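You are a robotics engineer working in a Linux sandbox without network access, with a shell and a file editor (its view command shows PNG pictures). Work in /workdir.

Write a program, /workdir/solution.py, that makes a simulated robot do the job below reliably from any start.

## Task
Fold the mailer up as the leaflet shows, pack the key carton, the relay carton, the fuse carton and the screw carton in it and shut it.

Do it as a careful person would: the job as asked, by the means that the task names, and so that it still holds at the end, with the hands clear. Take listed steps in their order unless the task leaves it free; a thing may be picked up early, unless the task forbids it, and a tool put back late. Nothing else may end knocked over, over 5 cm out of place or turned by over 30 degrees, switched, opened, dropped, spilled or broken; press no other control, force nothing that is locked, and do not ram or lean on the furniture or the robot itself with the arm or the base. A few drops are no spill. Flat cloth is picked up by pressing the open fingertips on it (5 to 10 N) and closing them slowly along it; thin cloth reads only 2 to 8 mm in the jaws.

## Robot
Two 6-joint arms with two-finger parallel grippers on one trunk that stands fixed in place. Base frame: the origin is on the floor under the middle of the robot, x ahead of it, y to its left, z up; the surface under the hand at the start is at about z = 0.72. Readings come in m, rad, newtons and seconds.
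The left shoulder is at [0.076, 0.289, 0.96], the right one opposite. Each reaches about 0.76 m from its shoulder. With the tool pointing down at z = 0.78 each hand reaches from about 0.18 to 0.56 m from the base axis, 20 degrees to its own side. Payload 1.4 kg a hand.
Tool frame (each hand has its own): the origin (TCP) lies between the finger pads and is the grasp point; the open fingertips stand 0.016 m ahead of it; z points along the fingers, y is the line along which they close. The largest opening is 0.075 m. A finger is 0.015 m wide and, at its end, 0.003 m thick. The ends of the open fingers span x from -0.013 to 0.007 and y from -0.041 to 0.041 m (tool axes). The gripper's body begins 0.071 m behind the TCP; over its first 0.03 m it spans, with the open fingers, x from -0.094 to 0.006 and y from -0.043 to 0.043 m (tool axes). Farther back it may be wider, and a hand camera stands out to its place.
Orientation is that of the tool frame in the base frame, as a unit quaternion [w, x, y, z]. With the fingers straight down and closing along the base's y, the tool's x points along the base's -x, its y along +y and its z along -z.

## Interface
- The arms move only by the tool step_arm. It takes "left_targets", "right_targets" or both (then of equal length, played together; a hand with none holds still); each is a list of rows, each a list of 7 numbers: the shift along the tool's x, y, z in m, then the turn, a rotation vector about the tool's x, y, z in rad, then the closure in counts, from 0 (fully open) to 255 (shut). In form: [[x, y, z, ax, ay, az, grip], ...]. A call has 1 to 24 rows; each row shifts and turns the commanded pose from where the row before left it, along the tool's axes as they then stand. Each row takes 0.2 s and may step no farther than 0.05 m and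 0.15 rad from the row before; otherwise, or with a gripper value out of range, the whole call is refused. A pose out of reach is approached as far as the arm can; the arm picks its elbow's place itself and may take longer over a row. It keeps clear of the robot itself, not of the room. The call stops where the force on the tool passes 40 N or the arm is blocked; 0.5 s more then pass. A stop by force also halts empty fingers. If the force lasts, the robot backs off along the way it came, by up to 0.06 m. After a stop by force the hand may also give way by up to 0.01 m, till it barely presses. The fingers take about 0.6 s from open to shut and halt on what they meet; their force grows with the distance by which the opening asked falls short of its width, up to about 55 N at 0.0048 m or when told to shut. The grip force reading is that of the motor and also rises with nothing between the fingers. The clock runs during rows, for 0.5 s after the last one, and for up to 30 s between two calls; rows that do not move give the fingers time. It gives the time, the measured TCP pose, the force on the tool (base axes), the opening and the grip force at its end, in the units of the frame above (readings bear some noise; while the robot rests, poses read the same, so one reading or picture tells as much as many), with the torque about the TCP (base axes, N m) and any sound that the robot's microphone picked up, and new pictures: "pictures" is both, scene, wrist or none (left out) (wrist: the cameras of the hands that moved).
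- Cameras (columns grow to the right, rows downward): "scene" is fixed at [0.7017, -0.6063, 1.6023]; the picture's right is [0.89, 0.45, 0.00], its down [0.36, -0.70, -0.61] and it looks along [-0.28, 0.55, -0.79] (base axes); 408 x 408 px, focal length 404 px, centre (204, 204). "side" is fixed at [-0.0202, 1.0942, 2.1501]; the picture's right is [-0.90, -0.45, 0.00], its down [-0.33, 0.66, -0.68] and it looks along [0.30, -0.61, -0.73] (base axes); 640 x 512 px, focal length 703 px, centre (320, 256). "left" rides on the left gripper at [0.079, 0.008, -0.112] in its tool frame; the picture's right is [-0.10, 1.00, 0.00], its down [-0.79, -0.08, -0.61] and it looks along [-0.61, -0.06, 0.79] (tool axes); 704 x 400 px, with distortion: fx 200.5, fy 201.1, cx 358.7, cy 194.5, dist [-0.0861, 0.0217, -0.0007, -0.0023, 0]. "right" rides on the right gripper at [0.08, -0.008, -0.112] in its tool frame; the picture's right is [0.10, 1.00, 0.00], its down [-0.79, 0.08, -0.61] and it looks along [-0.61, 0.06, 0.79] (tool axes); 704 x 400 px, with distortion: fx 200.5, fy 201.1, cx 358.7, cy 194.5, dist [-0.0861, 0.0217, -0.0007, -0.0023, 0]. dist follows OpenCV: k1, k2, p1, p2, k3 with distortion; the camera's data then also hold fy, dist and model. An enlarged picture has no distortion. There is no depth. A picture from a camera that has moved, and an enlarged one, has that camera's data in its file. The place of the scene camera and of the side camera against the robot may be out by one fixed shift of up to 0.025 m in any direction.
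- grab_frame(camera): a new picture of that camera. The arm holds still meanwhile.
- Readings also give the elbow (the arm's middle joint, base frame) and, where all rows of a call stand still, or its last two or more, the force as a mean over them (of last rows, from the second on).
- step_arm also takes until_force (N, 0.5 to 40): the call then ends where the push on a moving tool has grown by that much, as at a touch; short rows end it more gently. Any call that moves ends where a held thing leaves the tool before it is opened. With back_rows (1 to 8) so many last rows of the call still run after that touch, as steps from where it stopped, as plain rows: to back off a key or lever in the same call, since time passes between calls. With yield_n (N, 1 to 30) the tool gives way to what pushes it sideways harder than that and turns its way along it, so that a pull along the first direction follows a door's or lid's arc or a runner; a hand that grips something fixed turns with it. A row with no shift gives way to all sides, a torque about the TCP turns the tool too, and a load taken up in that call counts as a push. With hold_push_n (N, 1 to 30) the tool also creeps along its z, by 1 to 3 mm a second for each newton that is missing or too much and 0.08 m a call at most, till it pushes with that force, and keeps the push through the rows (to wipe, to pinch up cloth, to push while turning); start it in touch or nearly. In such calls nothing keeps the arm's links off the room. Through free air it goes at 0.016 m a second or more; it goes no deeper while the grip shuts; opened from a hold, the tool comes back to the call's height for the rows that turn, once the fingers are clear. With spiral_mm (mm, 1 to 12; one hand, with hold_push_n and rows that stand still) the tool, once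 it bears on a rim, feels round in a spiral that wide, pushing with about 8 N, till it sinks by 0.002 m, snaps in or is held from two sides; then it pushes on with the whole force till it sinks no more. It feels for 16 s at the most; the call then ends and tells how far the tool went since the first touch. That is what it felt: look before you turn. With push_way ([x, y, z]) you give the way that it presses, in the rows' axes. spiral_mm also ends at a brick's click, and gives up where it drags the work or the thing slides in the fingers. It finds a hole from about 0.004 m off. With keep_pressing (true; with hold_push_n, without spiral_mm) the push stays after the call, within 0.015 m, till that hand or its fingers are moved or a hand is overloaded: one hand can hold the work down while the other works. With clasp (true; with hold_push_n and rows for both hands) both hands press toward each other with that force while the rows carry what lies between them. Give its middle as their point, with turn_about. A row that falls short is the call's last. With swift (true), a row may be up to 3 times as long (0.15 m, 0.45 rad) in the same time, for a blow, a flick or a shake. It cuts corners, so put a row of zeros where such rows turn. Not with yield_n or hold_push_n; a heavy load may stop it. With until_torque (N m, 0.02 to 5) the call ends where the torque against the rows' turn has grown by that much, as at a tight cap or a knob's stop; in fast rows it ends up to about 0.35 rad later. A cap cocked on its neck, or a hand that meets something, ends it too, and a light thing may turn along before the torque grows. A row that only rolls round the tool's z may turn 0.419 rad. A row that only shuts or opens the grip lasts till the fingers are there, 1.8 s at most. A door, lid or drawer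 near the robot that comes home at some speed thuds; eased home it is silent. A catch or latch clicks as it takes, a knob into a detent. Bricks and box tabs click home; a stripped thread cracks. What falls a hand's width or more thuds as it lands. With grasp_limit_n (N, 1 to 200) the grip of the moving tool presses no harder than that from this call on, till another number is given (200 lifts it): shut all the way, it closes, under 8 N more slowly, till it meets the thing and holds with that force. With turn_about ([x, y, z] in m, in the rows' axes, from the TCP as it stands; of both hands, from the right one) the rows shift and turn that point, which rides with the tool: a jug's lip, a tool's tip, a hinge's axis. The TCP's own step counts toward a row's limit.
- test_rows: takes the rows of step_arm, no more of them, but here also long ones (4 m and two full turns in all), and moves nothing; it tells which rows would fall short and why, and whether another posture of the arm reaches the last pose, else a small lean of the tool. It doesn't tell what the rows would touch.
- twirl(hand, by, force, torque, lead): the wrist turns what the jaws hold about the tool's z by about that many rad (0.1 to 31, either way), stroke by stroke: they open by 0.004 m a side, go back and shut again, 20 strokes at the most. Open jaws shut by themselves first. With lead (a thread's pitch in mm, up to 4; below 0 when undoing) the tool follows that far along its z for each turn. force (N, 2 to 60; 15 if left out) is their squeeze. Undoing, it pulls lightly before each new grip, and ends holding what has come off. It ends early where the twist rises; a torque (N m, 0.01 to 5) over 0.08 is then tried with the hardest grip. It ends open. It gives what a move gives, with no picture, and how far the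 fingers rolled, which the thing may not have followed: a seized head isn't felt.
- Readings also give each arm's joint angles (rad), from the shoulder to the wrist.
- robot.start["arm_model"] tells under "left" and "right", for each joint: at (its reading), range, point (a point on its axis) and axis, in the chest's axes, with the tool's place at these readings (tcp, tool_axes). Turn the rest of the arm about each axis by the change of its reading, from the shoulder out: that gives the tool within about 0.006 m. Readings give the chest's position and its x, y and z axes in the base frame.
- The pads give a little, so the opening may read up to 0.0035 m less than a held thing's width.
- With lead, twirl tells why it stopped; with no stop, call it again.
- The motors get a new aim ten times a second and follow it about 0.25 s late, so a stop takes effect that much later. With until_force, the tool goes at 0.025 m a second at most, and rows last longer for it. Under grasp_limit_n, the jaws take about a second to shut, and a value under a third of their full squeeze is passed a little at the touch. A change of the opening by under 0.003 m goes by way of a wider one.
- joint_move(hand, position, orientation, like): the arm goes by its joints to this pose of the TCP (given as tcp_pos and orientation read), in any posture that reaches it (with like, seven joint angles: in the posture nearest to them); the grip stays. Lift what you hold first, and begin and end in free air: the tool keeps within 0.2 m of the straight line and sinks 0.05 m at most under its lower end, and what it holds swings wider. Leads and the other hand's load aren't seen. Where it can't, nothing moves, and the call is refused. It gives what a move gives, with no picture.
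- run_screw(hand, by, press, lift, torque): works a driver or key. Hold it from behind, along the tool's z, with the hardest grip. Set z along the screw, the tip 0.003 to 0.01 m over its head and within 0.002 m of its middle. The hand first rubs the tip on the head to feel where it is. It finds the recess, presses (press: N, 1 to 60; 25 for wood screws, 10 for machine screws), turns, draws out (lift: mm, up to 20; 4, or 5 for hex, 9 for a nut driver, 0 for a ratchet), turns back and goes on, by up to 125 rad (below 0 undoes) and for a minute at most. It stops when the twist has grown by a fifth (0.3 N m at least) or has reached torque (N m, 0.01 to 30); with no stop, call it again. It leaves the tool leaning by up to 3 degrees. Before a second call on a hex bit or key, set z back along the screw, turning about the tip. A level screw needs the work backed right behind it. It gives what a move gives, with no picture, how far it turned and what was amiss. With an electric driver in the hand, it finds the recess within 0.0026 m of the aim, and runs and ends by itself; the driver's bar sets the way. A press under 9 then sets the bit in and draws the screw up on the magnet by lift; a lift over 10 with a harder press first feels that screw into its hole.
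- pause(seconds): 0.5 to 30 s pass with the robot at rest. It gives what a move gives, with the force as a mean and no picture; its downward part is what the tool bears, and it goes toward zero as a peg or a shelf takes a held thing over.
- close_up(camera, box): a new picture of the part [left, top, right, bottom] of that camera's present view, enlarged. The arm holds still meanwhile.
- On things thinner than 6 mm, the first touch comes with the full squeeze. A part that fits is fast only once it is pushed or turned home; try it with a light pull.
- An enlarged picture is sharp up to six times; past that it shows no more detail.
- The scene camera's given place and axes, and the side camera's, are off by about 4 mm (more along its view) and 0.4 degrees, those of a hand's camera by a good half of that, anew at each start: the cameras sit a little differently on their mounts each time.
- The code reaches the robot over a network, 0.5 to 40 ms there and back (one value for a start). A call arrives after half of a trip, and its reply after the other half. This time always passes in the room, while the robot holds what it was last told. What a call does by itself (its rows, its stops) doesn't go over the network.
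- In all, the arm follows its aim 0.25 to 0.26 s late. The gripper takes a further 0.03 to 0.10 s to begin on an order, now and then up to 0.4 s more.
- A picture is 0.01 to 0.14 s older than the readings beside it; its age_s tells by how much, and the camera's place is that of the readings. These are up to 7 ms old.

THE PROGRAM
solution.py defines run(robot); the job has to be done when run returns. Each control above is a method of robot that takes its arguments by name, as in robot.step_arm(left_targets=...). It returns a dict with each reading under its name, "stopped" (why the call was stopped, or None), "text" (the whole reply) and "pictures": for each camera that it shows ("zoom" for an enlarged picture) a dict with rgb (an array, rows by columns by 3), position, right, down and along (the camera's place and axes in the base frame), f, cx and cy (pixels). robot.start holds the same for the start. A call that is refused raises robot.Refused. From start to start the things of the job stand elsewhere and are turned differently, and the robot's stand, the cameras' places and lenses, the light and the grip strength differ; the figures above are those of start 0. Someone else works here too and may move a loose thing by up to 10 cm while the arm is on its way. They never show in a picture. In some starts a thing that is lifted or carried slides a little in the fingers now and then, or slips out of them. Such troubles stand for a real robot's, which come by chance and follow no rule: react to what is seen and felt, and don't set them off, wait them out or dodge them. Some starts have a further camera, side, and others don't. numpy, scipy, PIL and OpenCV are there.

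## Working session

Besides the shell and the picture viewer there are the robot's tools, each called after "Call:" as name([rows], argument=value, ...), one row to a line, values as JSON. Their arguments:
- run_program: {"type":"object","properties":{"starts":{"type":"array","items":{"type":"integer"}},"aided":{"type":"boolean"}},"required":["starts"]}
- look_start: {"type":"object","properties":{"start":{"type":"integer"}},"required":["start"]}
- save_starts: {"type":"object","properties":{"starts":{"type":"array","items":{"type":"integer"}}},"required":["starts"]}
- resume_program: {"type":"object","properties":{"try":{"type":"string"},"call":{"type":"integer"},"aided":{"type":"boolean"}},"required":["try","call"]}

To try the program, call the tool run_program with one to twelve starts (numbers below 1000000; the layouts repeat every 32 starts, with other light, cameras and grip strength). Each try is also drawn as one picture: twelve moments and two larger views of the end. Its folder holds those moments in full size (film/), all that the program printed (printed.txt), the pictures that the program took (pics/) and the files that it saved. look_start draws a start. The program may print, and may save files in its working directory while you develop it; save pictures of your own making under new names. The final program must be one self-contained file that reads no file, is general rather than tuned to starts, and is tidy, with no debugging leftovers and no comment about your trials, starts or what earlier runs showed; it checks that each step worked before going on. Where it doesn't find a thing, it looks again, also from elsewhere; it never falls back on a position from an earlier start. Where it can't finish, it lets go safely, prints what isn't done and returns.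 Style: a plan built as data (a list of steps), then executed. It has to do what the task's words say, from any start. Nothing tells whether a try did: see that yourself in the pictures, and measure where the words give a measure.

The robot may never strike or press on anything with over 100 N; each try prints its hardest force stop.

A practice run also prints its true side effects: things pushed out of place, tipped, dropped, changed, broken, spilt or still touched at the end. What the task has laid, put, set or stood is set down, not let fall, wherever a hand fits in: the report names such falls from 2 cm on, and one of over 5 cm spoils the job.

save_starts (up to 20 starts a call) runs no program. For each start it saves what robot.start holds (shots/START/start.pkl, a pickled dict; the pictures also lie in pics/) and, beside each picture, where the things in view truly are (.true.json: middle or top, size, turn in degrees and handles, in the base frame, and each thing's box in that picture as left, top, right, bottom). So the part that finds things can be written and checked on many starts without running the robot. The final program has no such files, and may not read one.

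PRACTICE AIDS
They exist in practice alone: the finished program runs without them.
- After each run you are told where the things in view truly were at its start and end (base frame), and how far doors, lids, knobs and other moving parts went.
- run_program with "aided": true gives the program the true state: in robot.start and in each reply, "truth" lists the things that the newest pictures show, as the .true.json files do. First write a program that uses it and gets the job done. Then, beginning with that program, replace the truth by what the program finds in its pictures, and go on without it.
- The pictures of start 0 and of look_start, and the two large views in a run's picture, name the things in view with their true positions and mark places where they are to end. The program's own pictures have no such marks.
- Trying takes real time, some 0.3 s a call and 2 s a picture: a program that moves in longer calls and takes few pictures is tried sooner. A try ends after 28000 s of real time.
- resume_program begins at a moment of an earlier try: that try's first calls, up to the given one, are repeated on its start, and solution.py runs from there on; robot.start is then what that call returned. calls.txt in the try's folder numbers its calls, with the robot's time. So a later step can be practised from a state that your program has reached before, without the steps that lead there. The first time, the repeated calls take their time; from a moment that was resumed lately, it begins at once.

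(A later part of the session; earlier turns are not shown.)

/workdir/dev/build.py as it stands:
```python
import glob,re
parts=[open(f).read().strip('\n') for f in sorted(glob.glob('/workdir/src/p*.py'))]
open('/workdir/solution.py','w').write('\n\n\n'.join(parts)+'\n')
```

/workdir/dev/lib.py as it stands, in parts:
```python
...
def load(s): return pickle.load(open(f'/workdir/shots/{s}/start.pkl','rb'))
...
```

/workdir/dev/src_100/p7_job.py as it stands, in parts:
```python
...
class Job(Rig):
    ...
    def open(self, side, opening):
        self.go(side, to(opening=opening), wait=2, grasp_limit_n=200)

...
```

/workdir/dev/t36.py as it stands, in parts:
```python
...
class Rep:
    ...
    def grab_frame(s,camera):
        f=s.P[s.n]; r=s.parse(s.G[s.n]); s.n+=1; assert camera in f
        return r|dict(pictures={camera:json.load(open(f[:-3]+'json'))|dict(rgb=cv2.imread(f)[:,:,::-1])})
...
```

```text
truly, at the end (base frame, m): mailer middle [0.39, -0.012, 0.721], turned -94.0 degrees; key carton middle [0.435, -0.008, 0.731], turned 88.0 degrees; mailer inside top [0.394, -0.013, 0.723], turned -94.0 degrees; relay carton middle [0.383, 0.038, 0.733], turned -95.0 degrees; fuse carton middle [0.378, -0.023, 0.731], turned 176.0 degrees; screw carton middle [0.376, -0.066, 0.731], turned -3.0 degrees; mailer right wall top middle [0.383, -0.112, 0.784], turned to 92.2 degrees (shut 90.0, open 0.0); mailer left wall top middle [0.398, 0.087, 0.785], turned to 90.4 degrees (shut 90.0, open 0.0); mailer right outer wall middle [0.382, -0.116, 0.753], turned to 89.6 degrees (shut 90.0, open 0.0); mailer left front ear middle [0.364, 0.09, 0.752], turned to 89.5 degrees (shut 90.0, open 0.0); mailer right front ear middle [0.348, -0.11, 0.752], turned to 89.6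 degrees (shut 90.0, open 0.0); mailer left outer wall middle [0.399, 0.091, 0.753], turned to 89.6 degrees (shut 90.0, open 0.0); mailer right inner wall middle [0.383, -0.109, 0.753], turned to 87.1 degrees (shut 90.0, open 0.0); mailer right lid wing middle [0.384, -0.102, 0.759], turned to 94.6 degrees (shut 90.0, open 0.0); mailer left inner wall middle [0.398, 0.084, 0.753], turned to 89.0 degrees (shut 90.0, open 0.0); mailer left lid wing middle [0.397, 0.074, 0.759], turned to 103.2 degrees (shut 90.0, open 0.0)
truly, parts that move: mailer right wall top turns from 90 (shut) to 0 (open) degrees: 0 at the start, -0.8 to 99.5 on the way, 92.2 at the end; mailer right inner wall turns from 90 (shut) to 0 (open) degrees: 0 at the start, -0.3 to 109.6 on the way, 87.1 at the end; mailer right outer wall turns from 90 (shut) to 0 (open) degrees: 0 at the start, -1.3 to 90.4 on the way, 89.6 at the end; mailer right front ear turns from 90 (shut) to 0 (open) degrees: -0 at the start, -76 to 172 on the way, 89.6 at the end; mailer right back ear turns from 90 (shut) to 0 (open) degrees: 0 at the start, -72.3 to 172 on the way, 89.6 at the end; mailer left outer wall turns from 90 (shut) to 0 (open) degrees: 0 at the start, -2 to 91 on the way, 89.6 at the end; mailer left wall top turns from 90 (shut) to 0 (open) degrees: 0 at the start, -0.8 to 98 on the way, 90.4 at the end; mailer left inner wall turns from 90 (shut) to 0 (open) degrees: 0 at the start, 0 to 110.9 on the way, 89 at the end
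The mailer is folded, packed and shut.

start 274: the program ran to its end; ended at 926 s after 509 calls; force stops 0; side effects: none; picture: runs/102_start274/film.png
truly, at the start (base frame, m): mailer middle [0.308, -0.212, 0.721], turned -132.0 degrees; key carton middle [0.381, 0.232, 0.728], turned -131.0 degrees; mailer inside top [0.311, -0.215, 0.723], turned -132.0 degrees; relay carton middle [0.352, 0.069, 0.73], turned 161.0 degrees; fuse carton middle [0.233, -0.535, 0.728], turned 101.0 degrees; screw carton middle [0.265, -0.446, 0.728], turned 13.0 degrees; mailer right lid wing middle [0.37, -0.422, 0.721], turned to 0.0 degrees (shut 90.0, open 0.0); mailer left front ear middle [0.325, -0.056, 0.721], turned to -0.0 degrees (shut 90.0, open 0.0); mailer right back ear middle [0.292, -0.368, 0.721], turned to 0.0 degrees (shut 90.0, open 0.0); mailer front wall middle [0.239, -0.151, 0.721], turned to 0.0 degrees (shut 90.0, open 0.0); mailer lid middle [0.446, -0.335, 0.721], turned to -0.0 degrees (shut 90.0, open 0.0); mailer left outer wall middle [0.398, -0.112, 0.721], turned to 0.0 degrees (shut 90.0, open 0.0); mailer tuck flap middle [0.512, -0.394, 0.721], turned to -0.0 degrees (shut 90.0, open 0.0); mailer back wall middle [0.378, -0.274, 0.721], turned to -0.0 degrees (shut 90.0, open 0.0); mailer left wall top middle [0.422, -0.086, 0.721], turned to 0.0 degrees (shut 90.0, open 0.0); mailer left inner wall middle [0.444, -0.06, 0.721], turned to 0.0 degrees (shut 90.0, open 0.0)
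truly, at the end (base frame, m): mailer middle [0.39, 0.003, 0.721], turned -88.0 degrees; key carton middle [0.434, 0.007, 0.731], turned -86.0 degrees; mailer inside top [0.394, 0.003, 0.723], turned -88.0 degrees; relay carton middle [0.377, 0.045, 0.733], turned -86.0 degrees; fuse carton middle [0.381, -0.004, 0.731], turned 2.0 degrees; screw carton middle [0.378, -0.048, 0.731], turned -177.0 degrees; mailer right wall top middle [0.394, -0.097, 0.784], turned to 92.7 degrees (shut 90.0, open 0.0); mailer left wall top middle [0.387, 0.103, 0.784], turned to 91.9 degrees (shut 90.0, open 0.0); mailer right outer wall middle [0.394, -0.1, 0.753], turned to 89.6 degrees (shut 90.0, open 0.0); mailer left front ear middle [0.353, 0.102, 0.752], turned to 89.5 degrees (shut 90.0, open 0.0); mailer left outer wall middle [0.387, 0.107, 0.753], turned to 89.6 degrees (shut 90.0, open 0.0); mailer right inner wall middle [0.393, -0.093, 0.753], turned to 86.7 degrees (shut 90.0, open 0.0); mailer right lid wing middle [0.394, -0.087, 0.759], turned to 94.5 degrees (shut 90.0, open 0.0); mailer left inner wall middle [0.387, 0.1, 0.753], turned to 87.4 degrees (shut 90.0, open 0.0); mailer left lid wing middle [0.388, 0.09, 0.759], turned to 103.2 degrees (shut 90.0, open 0.0); mailer right back ear middle [0.427, -0.096, 0.751], turned to 89.6 degrees (shut 90.0, open 0.0)
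truly, parts that move: mailer right lid wing turns from 90 (shut) to 0 (open) degrees: 0 at the start, -18.5 to 172 on the way, 94.5 at the end; mailer left front ear turns from 90 (shut) to 0 (open) degrees: -0 at the start, -71.4 to 167 on the way, 89.5 at the end; mailer right back ear turns from 90 (shut) to 0 (open) degrees: 0 at the start, -68.5 to 172 on the way, 89.6 at the end; mailer front wall turns from 90 (shut) to 0 (open) degrees: 0 at the start, 0 to 159.7 on the way, 89.1 at the end; mailer lid turns from 90 (shut) to 0 (open) degrees: -0 at the start, -11.3 to 91.2 on the way, 91.2 at the end; mailer left outer wall turns from 90 (shut) to 0 (open) degrees: 0 at the start, -3 to 90.6 on the way, 89.6 at the end; mailer tuck flap turns from 90 (shut) to 0 (open) degrees: -0 at the start, -0.3 to 115.2 on the way, 88.4 at the end; mailer back wall turns from 90 (shut) to 0 (open) degrees: -0 at the start, -0.1 to 159.8 on the way, 91 at the end
The mailer is folded, packed and shut.

start 280: the program ran to its end; ended at 909 s after 516 calls; force stops 0; side effects: none; picture: runs/102_start280/film.png
truly, at the start (base frame, m): mailer middle [0.31, 0.035, 0.721], turned -117.0 degrees; key carton middle [0.337, 0.386, 0.728], turned -5.0 degrees; mailer inside top [0.313, 0.033, 0.723], turned -117.0 degrees; relay carton middle [0.296, 0.287, 0.73], turned 67.0 degrees; fuse carton middle [0.255, -0.37, 0.728], turned 136.0 degrees; screw carton middle [0.275, -0.276, 0.728], turned -2.0 degrees; mailer left front ear middle [0.286, 0.19, 0.721], turned to -0.0 degrees (shut 90.0, open 0.0); mailer left outer wall middle [0.371, 0.155, 0.721], turned to 0.0 degrees (shut 90.0, open 0.0); mailer right back ear middle [0.333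, -0.12, 0.721], turned to 0.0 degrees (shut 90.0, open 0.0); mailer left wall top middle [0.387, 0.186, 0.721], turned to 0.0 degrees (shut 90.0, open 0.0); mailer front wall middle [0.227, 0.077, 0.721], turned to 0.0 degrees (shut 90.0, open 0.0); mailer right outer wall middle [0.248, -0.085, 0.721], turned to 0.0 degrees (shut 90.0, open 0.0); mailer right wall top middle [0.232, -0.116, 0.721], turned to 0.0 degrees (shut 90.0, open 0.0); mailer left inner wall middle [0.403, 0.217, 0.721], turned to 0.0 degrees (shut 90.0, open 0.0); mailer right inner wall middle [0.217, -0.147, 0.721], turned to 0.0 degrees (shut 90.0, open 0.0); mailer right lid wing middle [0.422, -0.152, 0.721], turned to 0.0 degrees (shut 90.0, open 0.0)
truly, at the end (base frame, m): mailer middle [0.395, -0.003, 0.721], turned -89.0 degrees; key carton middle [0.431, 0.003, 0.731], turned -89.0 degrees; mailer inside top [0.399, -0.003, 0.723], turned -89.0 degrees; relay carton middle [0.382, 0.043, 0.733], turned -90.0 degrees; fuse carton middle [0.383, -0.013, 0.731], turned -179.0 degrees; mailer left wall top middle [0.393, 0.098, 0.784], turned to 92.3 degrees (shut 90.0, open 0.0); mailer right wall top middle [0.396, -0.103, 0.784], turned to 91.8 degrees (shut 90.0, open 0.0); mailer left front ear middle [0.359, 0.097, 0.752], turned to 89.5 degrees (shut 90.0, open 0.0); mailer left outer wall middle [0.393, 0.101, 0.753], turned to 89.6 degrees (shut 90.0, open 0.0); mailer right outer wall middle [0.396, -0.106, 0.753], turned to 89.6 degrees (shut 90.0, open 0.0); mailer left inner wall middle [0.393, 0.094, 0.753], turned to 87.1 degrees (shut 90.0, open 0.0); mailer right inner wall middle [0.396, -0.099, 0.753], turned to 87.6 degrees (shut 90.0, open 0.0); mailer right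 lid wing middle [0.396, -0.092, 0.759], turned to 95.3 degrees (shut 90.0, open 0.0); mailer left lid wing middle [0.394, 0.084, 0.759], turned to 103.3 degrees (shut 90.0, open 0.0); mailer left back ear middle [0.427, 0.098, 0.751], turned to 89.6 degrees (shut 90.0, open 0.0); mailer right back ear middle [0.429, -0.102, 0.751], turned to 89.6 degrees (shut 90.0, open 0.0)
truly, parts that move: mailer left front ear turns from 90 (shut) to 0 (open) degrees: -0 at the start, -72.4 to 172 on the way, 89.5 at the end; mailer left outer wall turns from 90 (shut) to 0 (open) degrees: 0 at the start, -2.3 to 90.4 on the way, 89.6 at the end; mailer right back ear turns from 90 (shut) to 0 (open) degrees: 0 at the start, -64.2 to 172 on the way, 89.6 at the end; mailer left wall top turns from 90 (shut) to 0 (open) degrees: 0 at the start, -0.8 to 99.4 on the way, 92.3 at the end; mailer front wall turns from 90 (shut) to 0 (open) degrees: 0 at the start, 0 to 159.9 on the way, 89.2 at the end; mailer right outer wall turns from 90 (shut) to 0 (open) degrees: 0 at the start, -0.8 to 90.4 on the way, 89.6 at the end; mailer right wall top turns from 90 (shut) to 0 (open) degrees: 0 at the start, -0.7 to 99.2 on the way, 91.8 at the end; mailer left inner wall turns from 90 (shut) to 0 (open) degrees: 0 at the start, 0 to 110.4 on the way, 87.1 at the end
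Could not fold the right side wall up and lock it: a pose was out of reach
Could not fold the right side wall up and lock it: a pose was out of reach
Could not pack the relay carton: the relay carton was missed
The mailer is folded, packed and shut.

start 281: the program ran to its end; ended at 848 s after 482 calls; force stops 0; side effects: none; picture: runs/102_start281/film.png
truly, at the start (base frame, m): mailer middle [0.407, 0.008, 0.721], turned -116.0 degrees; key carton middle [0.372, 0.345, 0.728], turned -117.0 degrees; mailer inside top [0.411, 0.007, 0.723], turned -116.0 degrees; relay carton middle [0.558, 0.313, 0.73], turned -175.0 degrees; fuse carton middle [0.379, -0.254, 0.728], turned -26.0 degrees; screw carton middle [0.494, -0.337, 0.728], turned -73.0 degrees; mailer right inner wall middle [0.317, -0.175, 0.721], turned to 0.0 degrees (shut 90.0, open 0.0); mailer left front ear middle [0.382, 0.163, 0.721], turned to -0.0 degrees (shut 90.0, open 0.0); mailer right wall top middle [0.332, -0.144, 0.721], turned to 0.0 degrees (shut 90.0, open 0.0); mailer right outer wall middle [0.348, -0.113, 0.721], turned to 0.0 degrees (shut 90.0, open 0.0); mailer right back ear middle [0.433, -0.146, 0.721], turned to 0.0 degrees (shut 90.0, open 0.0); mailer left outer wall middle [0.467, 0.129, 0.721], turned to 0.0 degrees (shut 90.0, open 0.0); mailer left wall top middle [0.483, 0.161, 0.721], turned to 0.0 degrees (shut 90.0, open 0.0); mailer front wall middle [0.324, 0.049, 0.721], turned to 0.0 degrees (shut 90.0, open 0.0); mailer right front ear middle [0.269, -0.065, 0.721], turned to -0.0 degrees (shut 90.0, open 0.0); mailer left inner wall middle [0.498, 0.191, 0.721], turned to 0.0 degrees (shut 90.0, open 0.0)
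truly, at the end (base frame, m): mailer middle [0.374, -0.016, 0.721], turned -90.0 degrees; key carton middle [0.406, -0.013, 0.731], turned 90.0 degrees; mailer inside top [0.378, -0.016, 0.723], turned -90.0 degrees; relay carton middle [0.36, 0.027, 0.733], turned 90.0 degrees; fuse carton middle [0.362, -0.022, 0.731], turned 0.0 degrees; mailer left wall top middle [0.373, 0.084, 0.785], turned to 88.9 degrees (shut 90.0, open 0.0); mailer right wall top middle [0.374, -0.117, 0.784], turned to 92.4 degrees (shut 90.0, open 0.0); mailer left outer wall middle [0.373, 0.087, 0.753], turned to 89.6 degrees (shut 90.0, open 0.0); mailer left front ear middle [0.339, 0.084, 0.752], turned to 89.6 degrees (shut 90.0, open 0.0); mailer right outer wall middle [0.374, -0.12, 0.753], turned to 89.6 degrees (shut 90.0, open 0.0); mailer left inner wall middle [0.373, 0.08, 0.754], turned to 90.5 degrees (shut 90.0, open 0.0); mailer right inner wall middle [0.374, -0.113, 0.753], turned to 87.0 degrees (shut 90.0, open 0.0); mailer right lid wing middle [0.374, -0.106, 0.759], turned to 95.1 degrees (shut 90.0, open 0.0); mailer left lid wing middle [0.373, 0.07, 0.759], turned to 103.3 degrees (shut 90.0, open 0.0); mailer left back ear middle [0.407, 0.084, 0.751], turned to 89.6 degrees (shut 90.0, open 0.0); mailer right back ear middle [0.407, -0.116, 0.751], turned to 89.6 degrees (shut 90.0, open 0.0)
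truly, parts that move: mailer right inner wall turns from 90 (shut) to 0 (open) degrees: 0 at the start, -0.2 to 109.9 on the way, 87 at the end; mailer left front ear turns from 90 (shut) to 0 (open) degrees: -0 at the start, -77.1 to 172 on the way, 89.6 at the end; mailer right wall top turns from 90 (shut) to 0 (open) degrees: 0 at the start, -0.7 to 99.1 on the way, 92.4 at the end; mailer right outer wall turns from 90 (shut) to 0 (open) degrees: 0 at the start, -1 to 90.4 on the way, 89.6 at the end; mailer right back ear turns from 90 (shut) to 0 (open) degrees: 0 at the start, -72.9 to 172 on the way, 89.6 at the end; mailer left outer wall turns from 90 (shut) to 0 (open) degrees: 0 at the start, -2.8 to 90.4 on the way, 89.6 at the end; mailer left wall top turns from 90 (shut) to 0 (open) degrees: 0 at the start, -0.9 to 98.1 on the way, 88.9 at the end; mailer front wall turns from 90 (shut) to 0 (open) degrees: 0 at the start, 0 to 161 on the way, 88.6 at the end
Could not pack the screw carton: stopped in row 10 (right hand): the held thing left the tool; the commanded pose is now the measured one
The mailer is folded, packed and shut.
```

```bash
cd /workdir; cat > /tmp/packed.py <<'E'
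import cv2,numpy as np,sys,glob,json
T=[];F=[]
for d in sorted(glob.glob(f'/workdir/runs/{sys.argv[1]}_start*')):
    best=None
    for f in sorted(glob.glob(d+'/pics/*.json')):
        j=json.load(open(f))
        if 'position' not in j or 'dist' not in j: continue
        p=np.array(j['position']); a=np.array(j['along']); hit=p+a*(.73-p[2])/a[2]
        if .3<p[0]<.44 and -.2<p[1]<.2 and .92<p[2]<.96 and abs(a[0])<.2 and abs(a[1])>.4: best=f
    im=cv2.imread(best[:-4]+'png'); im=cv2.convertScaleAbs(im,alpha=120/im.mean())[0:290,210:510]; cv2.putText(im,d[-3:]+' '+best.split('/')[-1][:3],(5,285),0,.6,(0,0,255),2)
    fl=cv2.imread(d+'/film.png'); e=cv2.imread(sorted(glob.glob(d+'/film/*.png'))[-1]); 
    w=fl[600:1000,640:1280]; w=cv2.resize(w[20:260,220:560],(300,212))
    T.append(np.vstack([im,w]))
while len(T)%6: T.append(T[0]*0)
cv2.imwrite('/tmp/m.png',cv2.resize(np.vstack([np.hstack(T[i:i+6]) for i in range(0,len(T),6)]),None,fx=.85,fy=.85,interpolation=cv2.INTER_AREA))
E
python3 /tmp/packed.py 102
```

```text
(no output)
```

View /tmp/m.png

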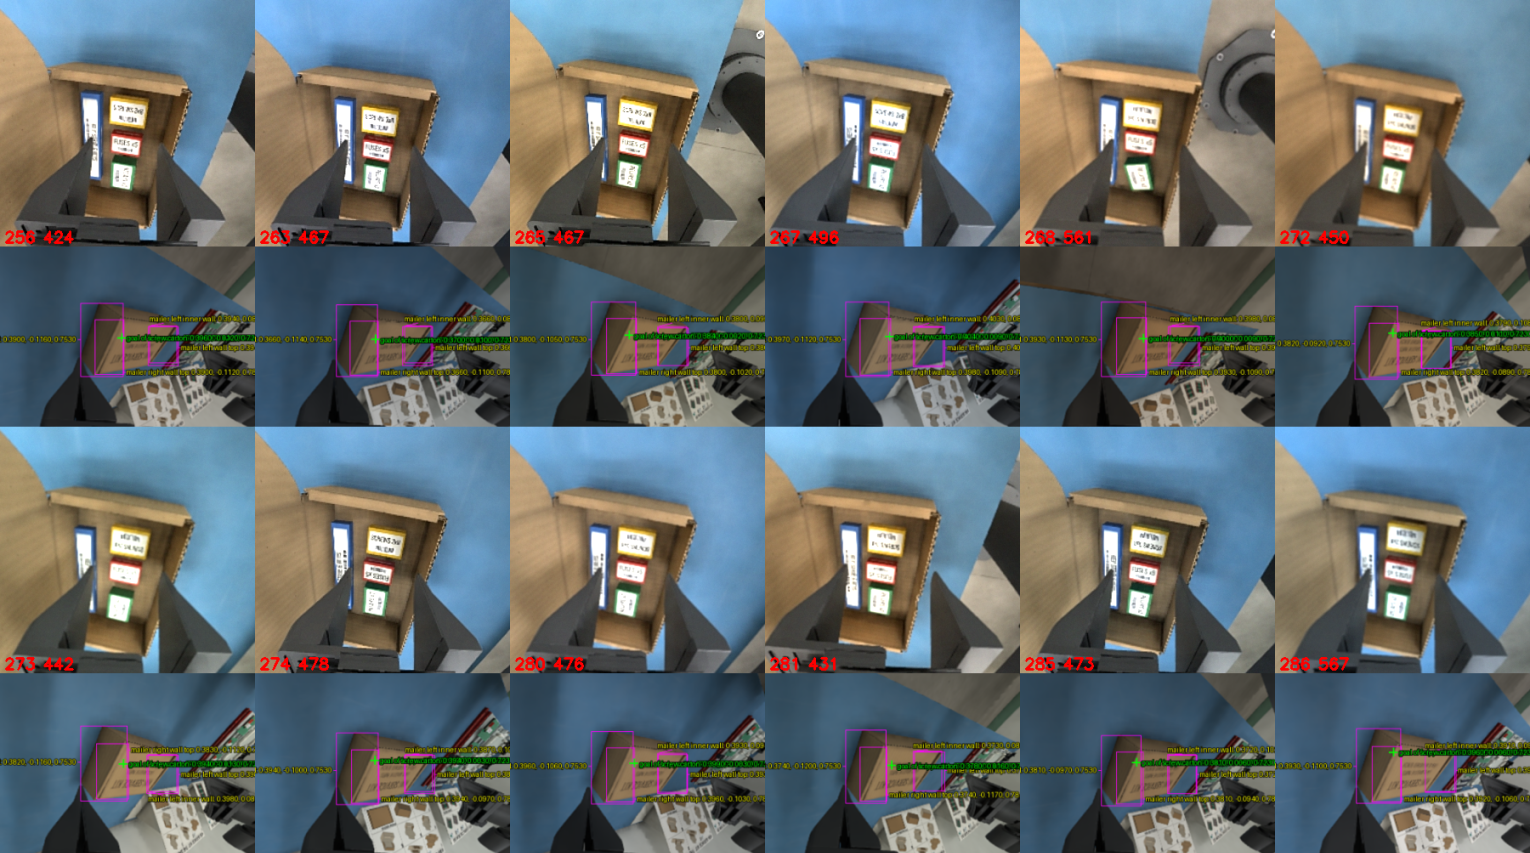

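```bash
cd /workdir; cat dev/stub.sh; for s in 267 280; do echo $s; awk '{printf "%s:%s ", $1,substr($4,1,1)}' runs/102_start$s/calls.txt | grep -o '.\{60\}[0-9]*:p.\{20\}' ; done; cat > /tmp/low.py <<'E'
import sys,glob,json,numpy as np
for s in sys.argv[1:]:
    o=[]
    for f in sorted(glob.glob(f'/workdir/runs/{s}/pics/*.json')):
        j=json.load(open(f))
        if 'dist' in j and j['position'][2]<.875 and abs(j['position'][1])>.2: o.append(f.split('/')[-1][:5]+str(np.round(np.array(j['position'])*1e3).astype(int)))
    print(s,*o)
E
python3 /tmp/low.py 102_start267 102_start280
```

```text
cat > /workdir/solution.py <<F
import sys; sys.path.insert(0,'/workdir/dev')
from over import *
$1
def run(robot): devrun(robot,fix=False,tries=${2:-4}${3:-})
F
267
282:g 283:g 284:s 285:g 286:g 287:s 288:s 289:g 290:s 291:s 292:p 293:s 294:s 295:s 2
280
201:s 202:s 203:s 204:s 205:s 206:s 207:s 208:s 209:s 210:s 211:p 212:s 213:s 214:s 2
219:g 220:s 221:s 222:s 223:s 224:s 225:s 226:s 227:s 228:s 229:p 230:s 231:s 232:s 2
321:g 322:g 323:s 324:g 325:g 326:s 327:s 328:g 329:s 330:s 331:p 332:s 333:s 334:s 3
102_start267 033_l[380 351 844] 051_r[ 447 -326  867] 360_l[336 403 844] 384_l[253 315 858] 400_l[248 355 844] 436_r[ 192 -287  875] 464_r[ 294 -378  852] 487_r[ 404 -372  848]
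102_start280 033_l[248 312 867] 051_r[ 214 -286  859] 354_l[256 404 851] 403_l[295 218 849] 427_r[ 202 -344  860] 444_r[ 246 -372  846] 466_r[ 228 -467  847]
```

```bash
cd /workdir; bash dev/stub.sh "" 5 ",last=20"; cat solution.py; grep -n "^def start_back" -A62 src/p8c_fold.py | cut -c1-210
```

```text
import sys; sys.path.insert(0,'/workdir/dev')
from over import *

def run(robot): devrun(robot,fix=False,tries=5,last=20)
79:def start_back(job):
80-    """Lift the edge of a wing, get a finger under it, and raise the lid and the back wall with it."""
81-    def hand(lean, heading, swing):
82-        return turn((1, 0, 0), swing) @ turn((0, 0, 1), heading) @ stance(lean)
83-
84-    def under(angle, force):
85-        p, axes = on('back', (97, 190, -2), {'back': angle})
86-        return to(p, hand(55 + angle / 10, min(0, angle / 5 - 20), .55 * angle), axes[:, 2] * force)
87-    if job.angles['back'] > 18:
88-        return
89-    if job.angles['back'] < 5 and job.angles['right wing'] < 10:
90-        job.release()
91-        job.go(RIGHT, to((120, 120, 110), leaning(25, 90, 90), opening=OPEN))
92-        pinch_up(job, (76, 197), 0, leaning(30, 90, 90), dips=(1.8, 2.8, 1), tip_x=6, pivot=36.5, roll=-26, press=16, grip=10)
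93-    job.hold(RIGHT, to((175, 190, 70), hand(55, -20, 0), tip=(1, -39, 16), opening=OPEN), *BACK_HOLD)
94-    job.go(RIGHT, [to((165, 190, 30)), to((160, 190, 3), speed=6)], wait=2)
95-    job.go(RIGHT, to((97, 190, 3), push=(-1, 0, 0), speed=3))
96-    job.go(RIGHT, [under(angle, 1.5) for angle in (10, 20, 30, 45, 60, 72, 86)], speed=12)
97-    job.go(RIGHT, [under(angle, 0) for angle in (72, 60, 45, 35, 28)] + [to(on('back', (200, 190, -8), {'back': 28})[0])], speed=25)
98-    see_back(job)
99-    job.expect('back', 18, 115)
100-
101-
102-BACK_SWING = (  # wall angle, x, radius, depth, stance
103-    (10, 90, 124, 3, 57, 17, 79), (15, 90, 126, 3, 55, 21, 76), (35, 75, 136, 3, 55, 18, 78), (60, 75, 145, 3, 58, 4, 87),
104-    (80, 75, 140, 3, 50, -3, 95), (95, 75, 130, 4, 38, -3, 102), (110, 72, 105, 5, 30, 0, 105), (122, 70, 80, 5, 30, 0, 105),
105-    (133, 65, 56, 5, 30, 0, 105), (148, 65, 55, 4, 26, 0, 105), (162, 65, 55, 3, 22, 0, 105))
106-
107-
108-def fold_back(job):
109-    def behind(angle, force=0, way=None, out=0):
110-        (x, radius, depth, *lean), way = lookup(BACK_SWING, angle), angle if way is None else way
111-        return to(on('back', (x + out, 61.5 + radius, -depth), {'back': angle})[0], stance(*lean),
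112-                  (0, -force * sin(way), force * cos(way)), opening=0, tip=TIP)
113-    if 80 < job.angles['back'] < 105:
114-        return
115-    job.hold(RIGHT, [to((225, 160, 80), stance(50, 15, 80)), behind(10, out=90)], (180, -15), stance(28))
116-    job.go(RIGHT, [behind(angle, np.interp(angle, (30, 90), (0, 2))) for angle in (10, 15, 35, 50, 65, 80, 95)], speed=15)
117-    job.steer(RIGHT, [behind(110, 2.2, 112), behind(122, 3, 128), behind(128, 3.7, 136), behind(134, 5, 145)], speed=10)
118-    bend_home(job, [behind(146, 14, 162), behind(155, 27, 170)])
119-    job.go(RIGHT, [behind(angle) for angle in (158, 145, 133, 122, 110, 95, 80)] + [to((210, 95, 125), stance(45, 5))], speed=15)
120-    job.go(RIGHT, REST)
121-    job.rest()
122-    job.see(with_ears('back'))
123-    job.expect('back', 80, 105)
124-
125-
126-EAR_SWING = {  # ear angle, depth, stance
127-    'back': ((-60, 24, 40, 0, 75), (-45, 19, 40, 0, 75), (-15, 9, 40, 0, 75), (15, 5, 40, 3, 75), (45, 5, 40, 10, 72),
128-             (75, 5, 40, 20, 60), (105, 4, 40, 30, 50), (135, 3, 38, 37, 42), (170, 3, 30, 42, 28)),
129-    'front': ((-60, 8, 5, 15, 185), (-45, 6, 5, 15, 185), (-15, 6, 15, 15, 190), (15, 5, 30, 10, 190), (45, 5, 40, 10, 190),
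130-              (75, 5, 45, 10, 190), (105, 5, 45, 8, 190), (135, 6, 40, 0, 185), (170, 4, 30, -10, 180))}
131-
132-
133-def fold_ear(job, side, wall):
134-    def behind(angle, force=0, clear=0, **more):
135-        depth, *lean = lookup(EAR_SWING[wall], angle)
136-        p, axes = on(f'right {wall} ear', (145, 81.5 * rear, -depth - clear), {wall: 86 - 6 * (angle > 130) * (force > 0), f'right {wall} ear': angle})
137-        return to(p, stance(*lean), axes[:, 2] * force, opening=0, tip=TIP, **more)
138-    rear, name = 1 if wall == 'back' else -1, f'{hand_of(side)} {wall} ear'
139-    start = behind(-48, 0, 4, speed=6 if rear > 0 else 15)
140-    if rear > 0:
141-        ready = [to((195, 65, 95), stance(35, 12, 75), opening=0, tip=TIP), to((166, 112, 66), stance(38, 10, 75)),
```

Call:
run_program(starts=[286,280], aided=true)

```text
start 286: the program ran to its end; ended at 702 s after 384 calls; force stops 0; side effects: none; picture: runs/103_start286/film.png
truly, at the start (base frame, m): mailer middle [0.455, -0.141, 0.721], turned 12.0 degrees; key carton middle [0.44, 0.34, 0.728], turned 25.0 degrees; mailer inside top [0.454, -0.137, 0.723], turned 12.0 degrees; relay carton middle [0.248, 0.287, 0.73], turned -4.0 degrees; fuse carton middle [0.397, -0.369, 0.728], turned -143.0 degrees; screw carton middle [0.254, -0.314, 0.728], turned -155.0 degrees; mailer left front ear middle [0.348, -0.256, 0.721], turned to -0.0 degrees (shut 90.0, open 0.0); mailer left lid wing middle [0.304, 0.017, 0.721], turned to 0.0 degrees (shut 90.0, open 0.0); mailer front wall middle [0.473, -0.232, 0.721], turned to 0.0 degrees (shut 90.0, open 0.0); mailer tuck flap middle [0.4, 0.126, 0.721], turned to -0.0 degrees (shut 90.0, open 0.0); mailer lid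 middle [0.417, 0.04, 0.721], turned to -0.0 degrees (shut 90.0, open 0.0); mailer left outer wall middle [0.322, -0.168, 0.721], turned to 0.0 degrees (shut 90.0, open 0.0); mailer left wall top middle [0.288, -0.175, 0.721], turned to 0.0 degrees (shut 90.0, open 0.0); mailer left back ear middle [0.311, -0.077, 0.721], turned to 0.0 degrees (shut 90.0, open 0.0); mailer back wall middle [0.436, -0.05, 0.721], turned to -0.0 degrees (shut 90.0, open 0.0); mailer left inner wall middle [0.255, -0.182, 0.721], turned to 0.0 degrees (shut 90.0, open 0.0)
truly, at the end (base frame, m): mailer middle [0.406, -0.081, 0.721], turned -90.0 degrees; key carton middle [0.44, 0.34, 0.728], turned 25.0 degrees; mailer inside top [0.41, -0.081, 0.723], turned -90.0 degrees; relay carton middle [0.248, 0.287, 0.73], turned -4.0 degrees; fuse carton middle [0.305, -0.432, 0.728], turned -90.0 degrees; screw carton middle [0.277, -0.509, 0.728], turned 179.0 degrees; mailer right lid wing middle [0.468, -0.197, 0.845], turned to -1.8 degrees (shut 90.0, open 0.0); mailer right wall top middle [0.405, -0.182, 0.785], turned to 79.6 degrees (shut 90.0, open 0.0); mailer left wall top middle [0.406, 0.019, 0.785], turned to 80.2 degrees (shut 90.0, open 0.0); mailer left lid wing middle [0.468, 0.034, 0.845], turned to 0.3 degrees (shut 90.0, open 0.0); mailer right outer wall middle [0.405, -0.185, 0.753], turned to 89.6 degrees (shut 90.0, open 0.0); mailer right front ear middle [0.371, -0.181, 0.752], turned to 89.6 degrees (shut 90.0, open 0.0); mailer left front ear middle [0.372, 0.019, 0.752], turned to 89.6 degrees (shut 90.0, open 0.0); mailer left outer wall middle [0.406, 0.022, 0.753], turned to 89.6 degrees (shut 90.0, open 0.0); mailer right inner wall middle [0.405, -0.178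, 0.755], turned to 99.6 degrees (shut 90.0, open 0.0); mailer left inner wall middle [0.406, 0.015, 0.755], turned to 99.1 degrees (shut 90.0, open 0.0)
truly, parts that move: mailer left front ear turns from 90 (shut) to 0 (open) degrees: -0 at the start, -75.3 to 172 on the way, 89.6 at the end; mailer left lid wing turns from 90 (shut) to 0 (open) degrees: 0 at the start, -0.1 to 0.7 on the way, 0.3 at the end; mailer front wall turns from 90 (shut) to 0 (open) degrees: 0 at the start, -0.3 to 160.5 on the way, 90 at the end; mailer tuck flap turns from 90 (shut) to 0 (open) degrees: -0 at the start, -0 to 1.2 on the way, 0.5 at the end; mailer lid turns from 90 (shut) to 0 (open) degrees: -0 at the start, -4.5 to 7.5 on the way, 1.2 at the end; mailer left outer wall turns from 90 (shut) to 0 (open) degrees: 0 at the start, -1.7 to 90.5 on the way, 89.6 at the end; mailer left wall top turns from 90 (shut) to 0 (open) degrees: 0 at the start, -0.8 to 99.2 on the way, 80.2 at the end; mailer left back ear turns from 90 (shut) to 0 (open) degrees: 0 at the start, -29.9 to 166.2 on the way, 89.6 at the end

start 280: the program ran to its end; ended at 540 s after 282 calls; force stops 0; side effects: none; picture: runs/103_start280/film.png
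truly, at the start (base frame, m): mailer middle [0.31, 0.035, 0.721], turned -117.0 degrees; key carton middle [0.337, 0.386, 0.728], turned -5.0 degrees; mailer inside top [0.313, 0.033, 0.723], turned -117.0 degrees; relay carton middle [0.296, 0.287, 0.73], turned 67.0 degrees; fuse carton middle [0.255, -0.37, 0.728], turned 136.0 degrees; screw carton middle [0.275, -0.276, 0.728], turned -2.0 degrees; mailer left front ear middle [0.286, 0.19, 0.721], turned to -0.0 degrees (shut 90.0, open 0.0); mailer left outer wall middle [0.371, 0.155, 0.721], turned to 0.0 degrees (shut 90.0, open 0.0); mailer right back ear middle [0.333, -0.12, 0.721], turned to 0.0 degrees (shut 90.0, open 0.0); mailer left wall top middle [0.387, 0.186, 0.721], turned to 0.0 degrees (shut 90.0, open 0.0); mailer front wall middle [0.227, 0.077, 0.721], turned to 0.0 degrees (shut 90.0, open 0.0); mailer right outer wall middle [0.248, -0.085, 0.721], turned to 0.0 degrees (shut 90.0, open 0.0); mailer right wall top middle [0.232, -0.116, 0.721], turned to 0.0 degrees (shut 90.0, open 0.0); mailer left inner wall middle [0.403, 0.217, 0.721], turned to 0.0 degrees (shut 90.0, open 0.0); mailer right inner wall middle [0.217, -0.147, 0.721], turned to 0.0 degrees (shut 90.0, open 0.0); mailer right lid wing middle [0.422, -0.152, 0.721], turned to 0.0 degrees (shut 90.0, open 0.0)
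truly, at the end (base frame, m): mailer middle [0.391, -0.058, 0.721], turned -90.0 degrees; key carton middle [0.337, 0.386, 0.728], turned -5.0 degrees; mailer inside top [0.395, -0.058, 0.723], turned -90.0 degrees; relay carton middle [0.458, 0.305, 0.73], turned 3.0 degrees; fuse carton middle [0.255, -0.37, 0.728], turned 136.0 degrees; screw carton middle [0.311, -0.447, 0.728], turned -90.0 degrees; mailer right wall top middle [0.391, -0.158, 0.785], turned to 79.5 degrees (shut 90.0, open 0.0); mailer left wall top middle [0.39, 0.043, 0.785], turned to 80.5 degrees (shut 90.0, open 0.0); mailer right lid wing middle [0.459, -0.173, 0.845], turned to -1.1 degrees (shut 90.0, open 0.0); mailer left lid wing middle [0.457, 0.058, 0.845], turned to 0.0 degrees (shut 90.0, open 0.0); mailer right outer wall middle [0.391, -0.161, 0.753], turned to 89.6 degrees (shut 90.0, open 0.0); mailer left outer wall middle [0.39, 0.046, 0.753], turned to 89.6 degrees (shut 90.0, open 0.0); mailer left front ear middle [0.357, 0.042, 0.751], turned to 89.6 degrees (shut 90.0, open 0.0); mailer right inner wall middle [0.391, -0.154, 0.755], turned to 99.8 degrees (shut 90.0, open 0.0); mailer left inner wall middle [0.39, 0.039, 0.755], turned to 98.8 degrees (shut 90.0, open 0.0); mailer right back ear middle [0.427, -0.158, 0.753], turned to 89.5 degrees (shut 90.0, open 0.0)
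truly, parts that move: mailer left front ear turns from 90 (shut) to 0 (open) degrees: -0 at the start, -70.1 to 172 on the way, 89.6 at the end; mailer left outer wall turns from 90 (shut) to 0 (open) degrees: 0 at the start, -3.5 to 90.6 on the way, 89.6 at the end; mailer right back ear turns from 90 (shut) to 0 (open) degrees: 0 at the start, -66.1 to 172 on the way, 89.5 at the end; mailer left wall top turns from 90 (shut) to 0 (open) degrees: 0 at the start, -0.8 to 99 on the way, 80.5 at the end; mailer front wall turns from 90 (shut) to 0 (open) degrees: 0 at the start, 0 to 159.5 on the way, 91.2 at the end; mailer right outer wall turns from 90 (shut) to 0 (open) degrees: 0 at the start, -1 to 90.4 on the way, 89.6 at the end; mailer right wall top turns from 90 (shut) to 0 (open) degrees: 0 at the start, -0.7 to 99.1 on the way, 79.5 at the end; mailer left inner wall turns from 90 (shut) to 0 (open) degrees: 0 at the start, -0.1 to 110.4 on the way, 98.8 at the end
Could not clear the way of the relay carton: the relay carton was missed
Could not fold the front wall up: the edge slipped from the fingers
```

```bash
cd /workdir; python3 dev/build.py; cmp solution.py dev/final_102.py && echo restored; grep -n "fold_back\|bend_home" runs/103_start286/trace.txt | cut -c1-170 | tail -22; grep -n "^def bend_home" -A16 src/p8c_fold.py | cut -c1-200; cat runs/103_start286/log.txt | cut -c1-150 | head -50
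```

```text
restored
203:#216 350s bend_home:38 R[54,-5,18] e[-6,8,-8] F[0,-1,18] 
227:#239 412s fold_back:115 L[-199,-32,121] e[1,-2,1] F[0,2,0] 
228:#240 417s fold_back:115 R[180,185,19] e[0,1,0] F[0,0,0] L[-183,-17,1] e[-3,-2,-1] F[0,1,23] 
229:#241 422s fold_back:116 R[83,59,126] e[8,4,-5] F[2,4,1] 
230:#242 423s fold_back:117 R[85,29,96] e[13,-2,-7] F[3,2,0] 
231:#243 425s fold_back:117 R[68,18,71] e[-2,-7,-2] F[1,1,1] 
232:#244 426s fold_back:117 R[67,20,57] e[0,-6,-1] F[-1,1,1] 
233:#245 426s fold_back:117 R[66,19,47] e[1,-8,1] F[1,-1,4] 
234:#246 429s bend_home:38 R[67,13,32] e[2,-1,3] F[0,5,21] 
235:#247 431s bend_home:38 R[66,11,30] e[1,-3,0] F[0,4,19] 
236:#248 432s bend_home:38 R[67,10,27] e[2,-4,-2] F[-1,4,20] 
237:#249 434s bend_home:38 R[67,8,24] e[2,-6,-5] F[-1,5,18] 
238:#251 441s fold_back:119 R[211,95,125] e[1,0,0] F[-1,-3,0] 
239:#252 443s fold_back:120 R[202,-32,118] e[2,-2,-2] F[0,0,0] 
240:#253 446s fold_back:121 L[-200,-29,120] e[0,1,0] F[0,2,-1] 
241:#254 447s fold_back:121 R[202,-32,118] e[2,-2,-2] F[0,1,1] L[-200,-30,119] e[0,0,-1] F[1,1,-1] 
243:>> 9 fold_back #238 447s
35:def bend_home(job, pressing):
36-    """Press a wall down till the fingertip is low enough."""
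37-    for _ in range(6):
38-        job.go(RIGHT, pressing, speed=4, wait=4)
39-        if job.tip(RIGHT)[2] < 24:
40-            break
41-        pressing = pressing[-1:]
42-    job.relax(RIGHT)
43-
44-
45-def fold_front(job):
46-    def arc(angle, force=3.5, inward=0, way=None):
47-        way = angle if way is None else way
48-        y, z = (2 - 63 * cos(angle), 63 * sin(angle) - 12) if angle <= 90 else (
49-            -54 * cos(angle) - 2 * sin(angle), 1.4 + 54 * sin(angle) - 2 * cos(angle))
50-        return to((60, y - 61.5, z), push=(0, force * sin(way) + inward * cos(angle), force * cos(way) - inward * sin(angle)))
51-    if job.angles['front'] > 72:
  locate k [435,336] d[-5,-4],-1
  locate r [243,286] d[-5,-1],-2
  locate f [381,-370] d[-16,-1],-1
  locate s [235,-317] d[-19,-3],-1
0 survey #0 17s d[-14,0],-1.0 cpu13
  edge162 goal[395,-90]
  pick:63#25 f [385,-377] d[-12,-8],0
  sits_well:52#28 f [383,-379] d[-11,-7],1
  set_down:97#31 f [302,-441] d[-8,-7],-0 tilt1
  park:183#35 f [296,-439] d[-9,-7],1
4 clear #21 51s
  pick:63#39 s [240,-316] d[-14,-2],0
  sits_well:52#42 s [240,-316] d[-13,-3],-1
  set_down:97#45 s [275,-522] d[-15,-10],-2 tilt1
  park:183#49 s [264,-515] d[-13,-6],4
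5 clear #35 71s
  see#52 0.98/502 mv[0,3],0.3 d[-14,2],-0.7 
  see#71 0.99/644 mv[28,110],59.6 d[-11,-5],-0.9 
  see#74 0.93/566 mv[-1,2],0.1 d[-12,-3],-0.8 
  see#95 0.98/629 mv[32,125],64.8 d[-12,-4],-0.1 
  see#98 0.96/596 mv[0,2],0.2 d[-12,-2],0.2 
  see#120 0.98/585 mv[16,183],83.3 d[-12,-1],-0.6 
  see#123 0.95/550 mv[-3,-1],-0.5 d[-16,-3],-1.1 
  see#138 0.98/587 mv[152,114],26.4 d[-13,-2],-0.5 
  see#141 0.96/576 mv[-2,0],-0.2 d[-15,-2],-0.7 
  see#156 0.98/605 mv[130,96],26.1 d[-13,-2],-0.7 
  see#159 0.96/573 mv[-1,0],-0.3 d[-15,-2],-1.0 
  see#173 0.97/599 mv[20,20],7.3 d[-12,-5],-0.9 
  see#176 0.94/493 mv[-2,3],0.2 d[-14,-2],-0.6 
  see#196 0.99/666 mv[0,1],-1.6 d[4,-12],-0.6 
6 slide #49 308s cpu15
  see#221 0.98/769 mv[1,1],0.3 d[4,-13],-0.3 F87 lfe-37 rfe-37 
7 fold_front #197 362s
  see#238 0.86/239 mv[-4,-1],1.3 d[2,-11],-0.0 B31 lbe-0 rbe-61(1) BAD rw13 
8 start_back #221 407s
  see#256 0.97/934 mv[1,0],-0.8 d[3,-12],-0.9 B91 lbe-31 rbe-32 
9 fold_back #238 447s
  see#261 0.93/434 mv[0,-3],0.6 d[3,-14],-0.2 F82 B76 rbe90 
11 fold_ear #256 465s
  see#267 0.91/429 mv[2,1],-0.5 d[5,-14],-0.7 F78 B76 rfe89 
12 fold_ear #261 484s
  see#273 0.94/392 mv[1,0],-0.8 d[6,-14],-1.5 F81 B73 lbe86 
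13 fold_ear #267 505s
  see#279 0.88/369 mv[-3,-1],-0.2 d[4,-15],-1.7 F78 B72 lfe93(91) 
14 fold_ear #273 523s
  see#294 0.93/775 mv[-1,-1],-0.3 d[3,-12],-1.0 F88 B75 ro34 rt5(1) ri-3(1) 
15 start_side #279 556s
  see#308 0.88/739 mv[-3,1],1.2 d[4,-11],-0.7 F88 B76 lo34 lt6(1) li-3(1) 
16 start_side #294 586s
  see#317 0.82/352 mv[-4,-3],0.9 d[1,-15],0.1 F89 B87 [rw-2]
```

```bash
cd /workdir; sed -n '/^== 19/,/^== 20/p' runs/103_start280/trace.txt | cut -c1-170; sed -n '/^def fold_side/,/^def press_ridge/p' src/p8c_fold.py | cut -c1-210; awk '$1>=196 && $1<=232 {printf "%s:%s:%s ", $1,$2,substr($4,1,1)}' runs/102_start280/calls.txt
```

```text
== 19 fold the right side wall up and lock it
#216 448s raise_side:238 R[264,-14,39] e[0,-2,-2] F[0,0,1] 
#217 452s raise_side:239 R[104,-13,93] e[3,-1,-1] F[1,0,-2] 
#218 453s raise_side:240 R[81,-13,89] e[-3,-1,2] F[2,0,4] 
#219 454s raise_side:240 R[76,-13,81] e[-3,-1,-1] F[-1,0,3] 
#220 455s raise_side:240 R[77,-15,71] e[2,-3,-3] F[0,2,4] 
#221 456s raise_side:240 R[79,-14,65] e[6,-2,-2] F[2,-2,6] 
#222 457s raise_side:240 R[79,-13,62] e[6,-1,1] F[3,-2,8] 
#223 458s raise_side:242 R[67,-13,52] e[2,-1,-5] F[1,-2,2] 
#224 459s raise_side:242 R[58,-14,50] e[2,-2,-3] F[2,-2,2] 
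#225 460s roll_side:265 R[52,-13,46] e[2,-1,1] F[2,-2,2] 
#226 461s roll_side:265 R[58,-13,35] e[2,-1,0] F[1,0,2] 
#227 463s roll_side:265 R[66,-11,26] e[3,1,-1] F[1,-1,2] gap41.1 
>>   #228 roll_side:267 left the tool
#229 465s roll_side:267 R[84,-10,18] e[3,2,1] F[0,0,2] 
#230 466s roll_side:268 R[95,-9,16] e[2,3,4] F[1,0,7] 
#231 467s lock_side:274 R[100,-9,16] e[7,3,4] F[2,-1,10] gap12.6 
#232 468s lock_side:275 R[104,-9,16] e[5,3,3] F[0,1,2] gap8.4 
#233 470s lock_side:281 R[102,-10,16] e[3,2,3] F[-1,1,0] 
#234 471s lock_side:282 R[103,-12,21] e[4,0,-1] F[0,0,-1] 
#235 472s lock_side:283 R[104,-12,20] e[5,0,-2] F[1,-1,1] 
#236 474s lock_side:285 R[103,-12,20] e[4,0,-2] F[-1,3,6] 
#237 475s lock_side:285 R[101,-13,19] e[2,-1,-3] F[-1,3,10] 
#238 476s lock_side:285 R[102,-16,17] e[3,-4,-5] F[-2,3,13] 
#239 478s lock_side:288 R[104,-12,19] e[5,0,2] F[2,-3,7] 
#240 479s lock_side:281 R[104,-14,15] e[5,-2,-3] F[1,0,1] 
#241 480s lock_side:282 R[103,-14,20] e[4,-2,-2] F[1,-1,-2] 
#242 481s lock_side:283 R[104,-13,20] e[5,-1,-2] F[1,0,1] 
#243 483s lock_side:285 R[102,-15,18] e[3,-3,-4] F[3,-1,14] 
#244 484s lock_side:285 R[101,-16,17] e[2,-4,-5] F[3,-1,19] gap9.6  | heard: click, click
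#245 486s lock_side:288 R[104,-14,19] e[5,-2,1] F[3,-2,7] gap9.6 
#246 488s lock_side:291 R[100,-15,16] e[1,-3,-1] F[2,-1,2] 
#247 490s lock_side:292 R[130,-19,120] e[0,1,0] F[-1,0,1] 
#248 493s fold_side:305 L[-201,-31,118] e[-1,-1,-2] F[0,-1,0] 
#249 496s fold_side:305 R[199,-31,118] e[-1,-1,-2] F[-1,-1,1] L[-201,-32,117] e[-1,-2,-3] F[0,1,0] 
>>   see#253 0.93/830 mv[4,3],-0.4 d[3,-6],-0.5 F87 B87 ro89 [rt79] [rw-1] [ri100]
>> 19 fold_side #215 497s
== 20 fold the left side wall up and lock it
def fold_side(job, side):
    outer, top, inner = flap_angles(job, side)
    if outer < 82:
        job.clicks = 0
        (raise_side if top + inner < 66 else stand_side)(job, side)
        roll_side(job, side)
        lock_side(job, side)
    elif not job.clicks:
        job.hold(side, [to((130, -20, 120), stance(0, 25), opening=40, tip=TIP), to((99, -25, 90)), to((99, -12, 20), speed=12)], *FLOOR_HOLD)
        lock_side(job, side)
    job.rest()
    if not job.clicks:
        raise Trouble('the tabs did not click')
    job.angles.update(dict.fromkeys(flap_creases(hand_of(side)), 90))
    job.see(WALLS + span(f'{hand_of(side)} outer', 30, 100))
    job.expect(f'{hand_of(side)} outer', 82, 98)


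def press_ridge(job, side):
196:416.9:s 197:417.9:s 198:418.8:s 199:420.2:s 200:421.2:s 201:422.3:s 202:423.4:s 203:424.6:s 204:426.3:s 205:427.5:s 206:428.6:s 207:429.7:s 208:431.5:s 209:432.8:s 210:433.8:s 211:434.8:p 212:436.1:s 213:437.4:s 214:439.6:s 215:440.4:j 216:441.7:s 217:443.6:s 218:443.7:g 219:443.7:g 220:451.4:s 221:453.5:s 222:454.7:s 223:455.8:s 224:456.9:s 225:458.3:s 226:460.0:s 227:461.4:s 228:462.3:s 229:463.3:p 230:464.7:s 231:466.0:s 232:468.1:s 
```

```bash
cd /workdir; awk '{printf "%s:%s:%s ", $1,$2,substr($4,1,1)}' runs/102_start286/calls.txt | grep -o '.\{110\}[0-9]*:[0-9.]*:p' ; sed -n '/^def roll_side/,/^def fold_side/p' src/p8c_fold.py | cut -c1-210; grep -n "^FLOOR_HOLD\|^BACK_HOLD" src/*.py; cat > solution.py <<'E'
def run(robot):
    print(robot.start['text'][:1500])
    robot.grab_frame(camera='scene')
E
```

```text
g 102:152.9:s 103:154.1:s 104:156.0:s 105:157.7:s 106:159.6:s 107:161.3:s 108:163.1:s 109:164.8:s 110:166.2:s 111:167.2:p
s 180:301.6:s 181:304.1:s 182:309.1:s 183:313.4:s 184:316.8:s 185:318.5:s 186:318.5:g 187:324.0:s 188:326.2:s 189:327.2:p
s 193:332.2:j 194:333.0:j 195:334.4:s 196:336.5:s 197:341.9:s 198:343.4:s 199:343.4:g 200:348.9:s 201:351.1:s 202:352.1:p
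def roll_side(job, side):
    job.steer(side, [rolling(25, 50), rolling(38, 50), rolling(50, 50)], speed=7)
    job.relax(side)
    job.go(side, [rolling(62, 50, 2), rolling(74, 50, 1)], speed=8)
    job.go(side, to((93, -12, 12), stance(0, 25), (0, 0, -1), tip=TIP), wait=2)


def lock_side(job, side):
    """Squeeze both walls together till the tabs are over their slots; then, gripping lightly, push down till they click."""
    for force in (36, 200, 200, 200):
        job.grip(side, force)
        job.go(side, to((99, -12, 13)), wait=2)
        if job.arm(side).gap < 11:
            break
    if not 6.5 < job.arm(side).gap < 11:
        raise Trouble('the inner wall does not go home')
    for lean in (0, -3, -6):
        job.open(side, 12)
        job.go(side, to((99, -12, 22), stance(0, 25)), speed=5)
        job.open(side, 8)
        for force in (13, 19, 24):
            job.go(side, to(R=stance(lean, 25), push=(0, 0, -force)), wait=2)
            if job.clicks or job.tip(side)[2] < 10:
                break
        job.go(side, to((99, -12, job.tip(side)[2])))
        if job.clicks:
            break
    job.open(side, 35)
    job.go(side, [to((100, -25, 100), speed=20), to((130, -20, 120))])


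def fold_side(job, side):
src/p8c_fold.py:7:FLOOR_HOLD = (65, -27), stance(0, 17, 86)
src/p8c_fold.py:8:BACK_HOLD = (55, -15), stance(22, 5, 20)
```

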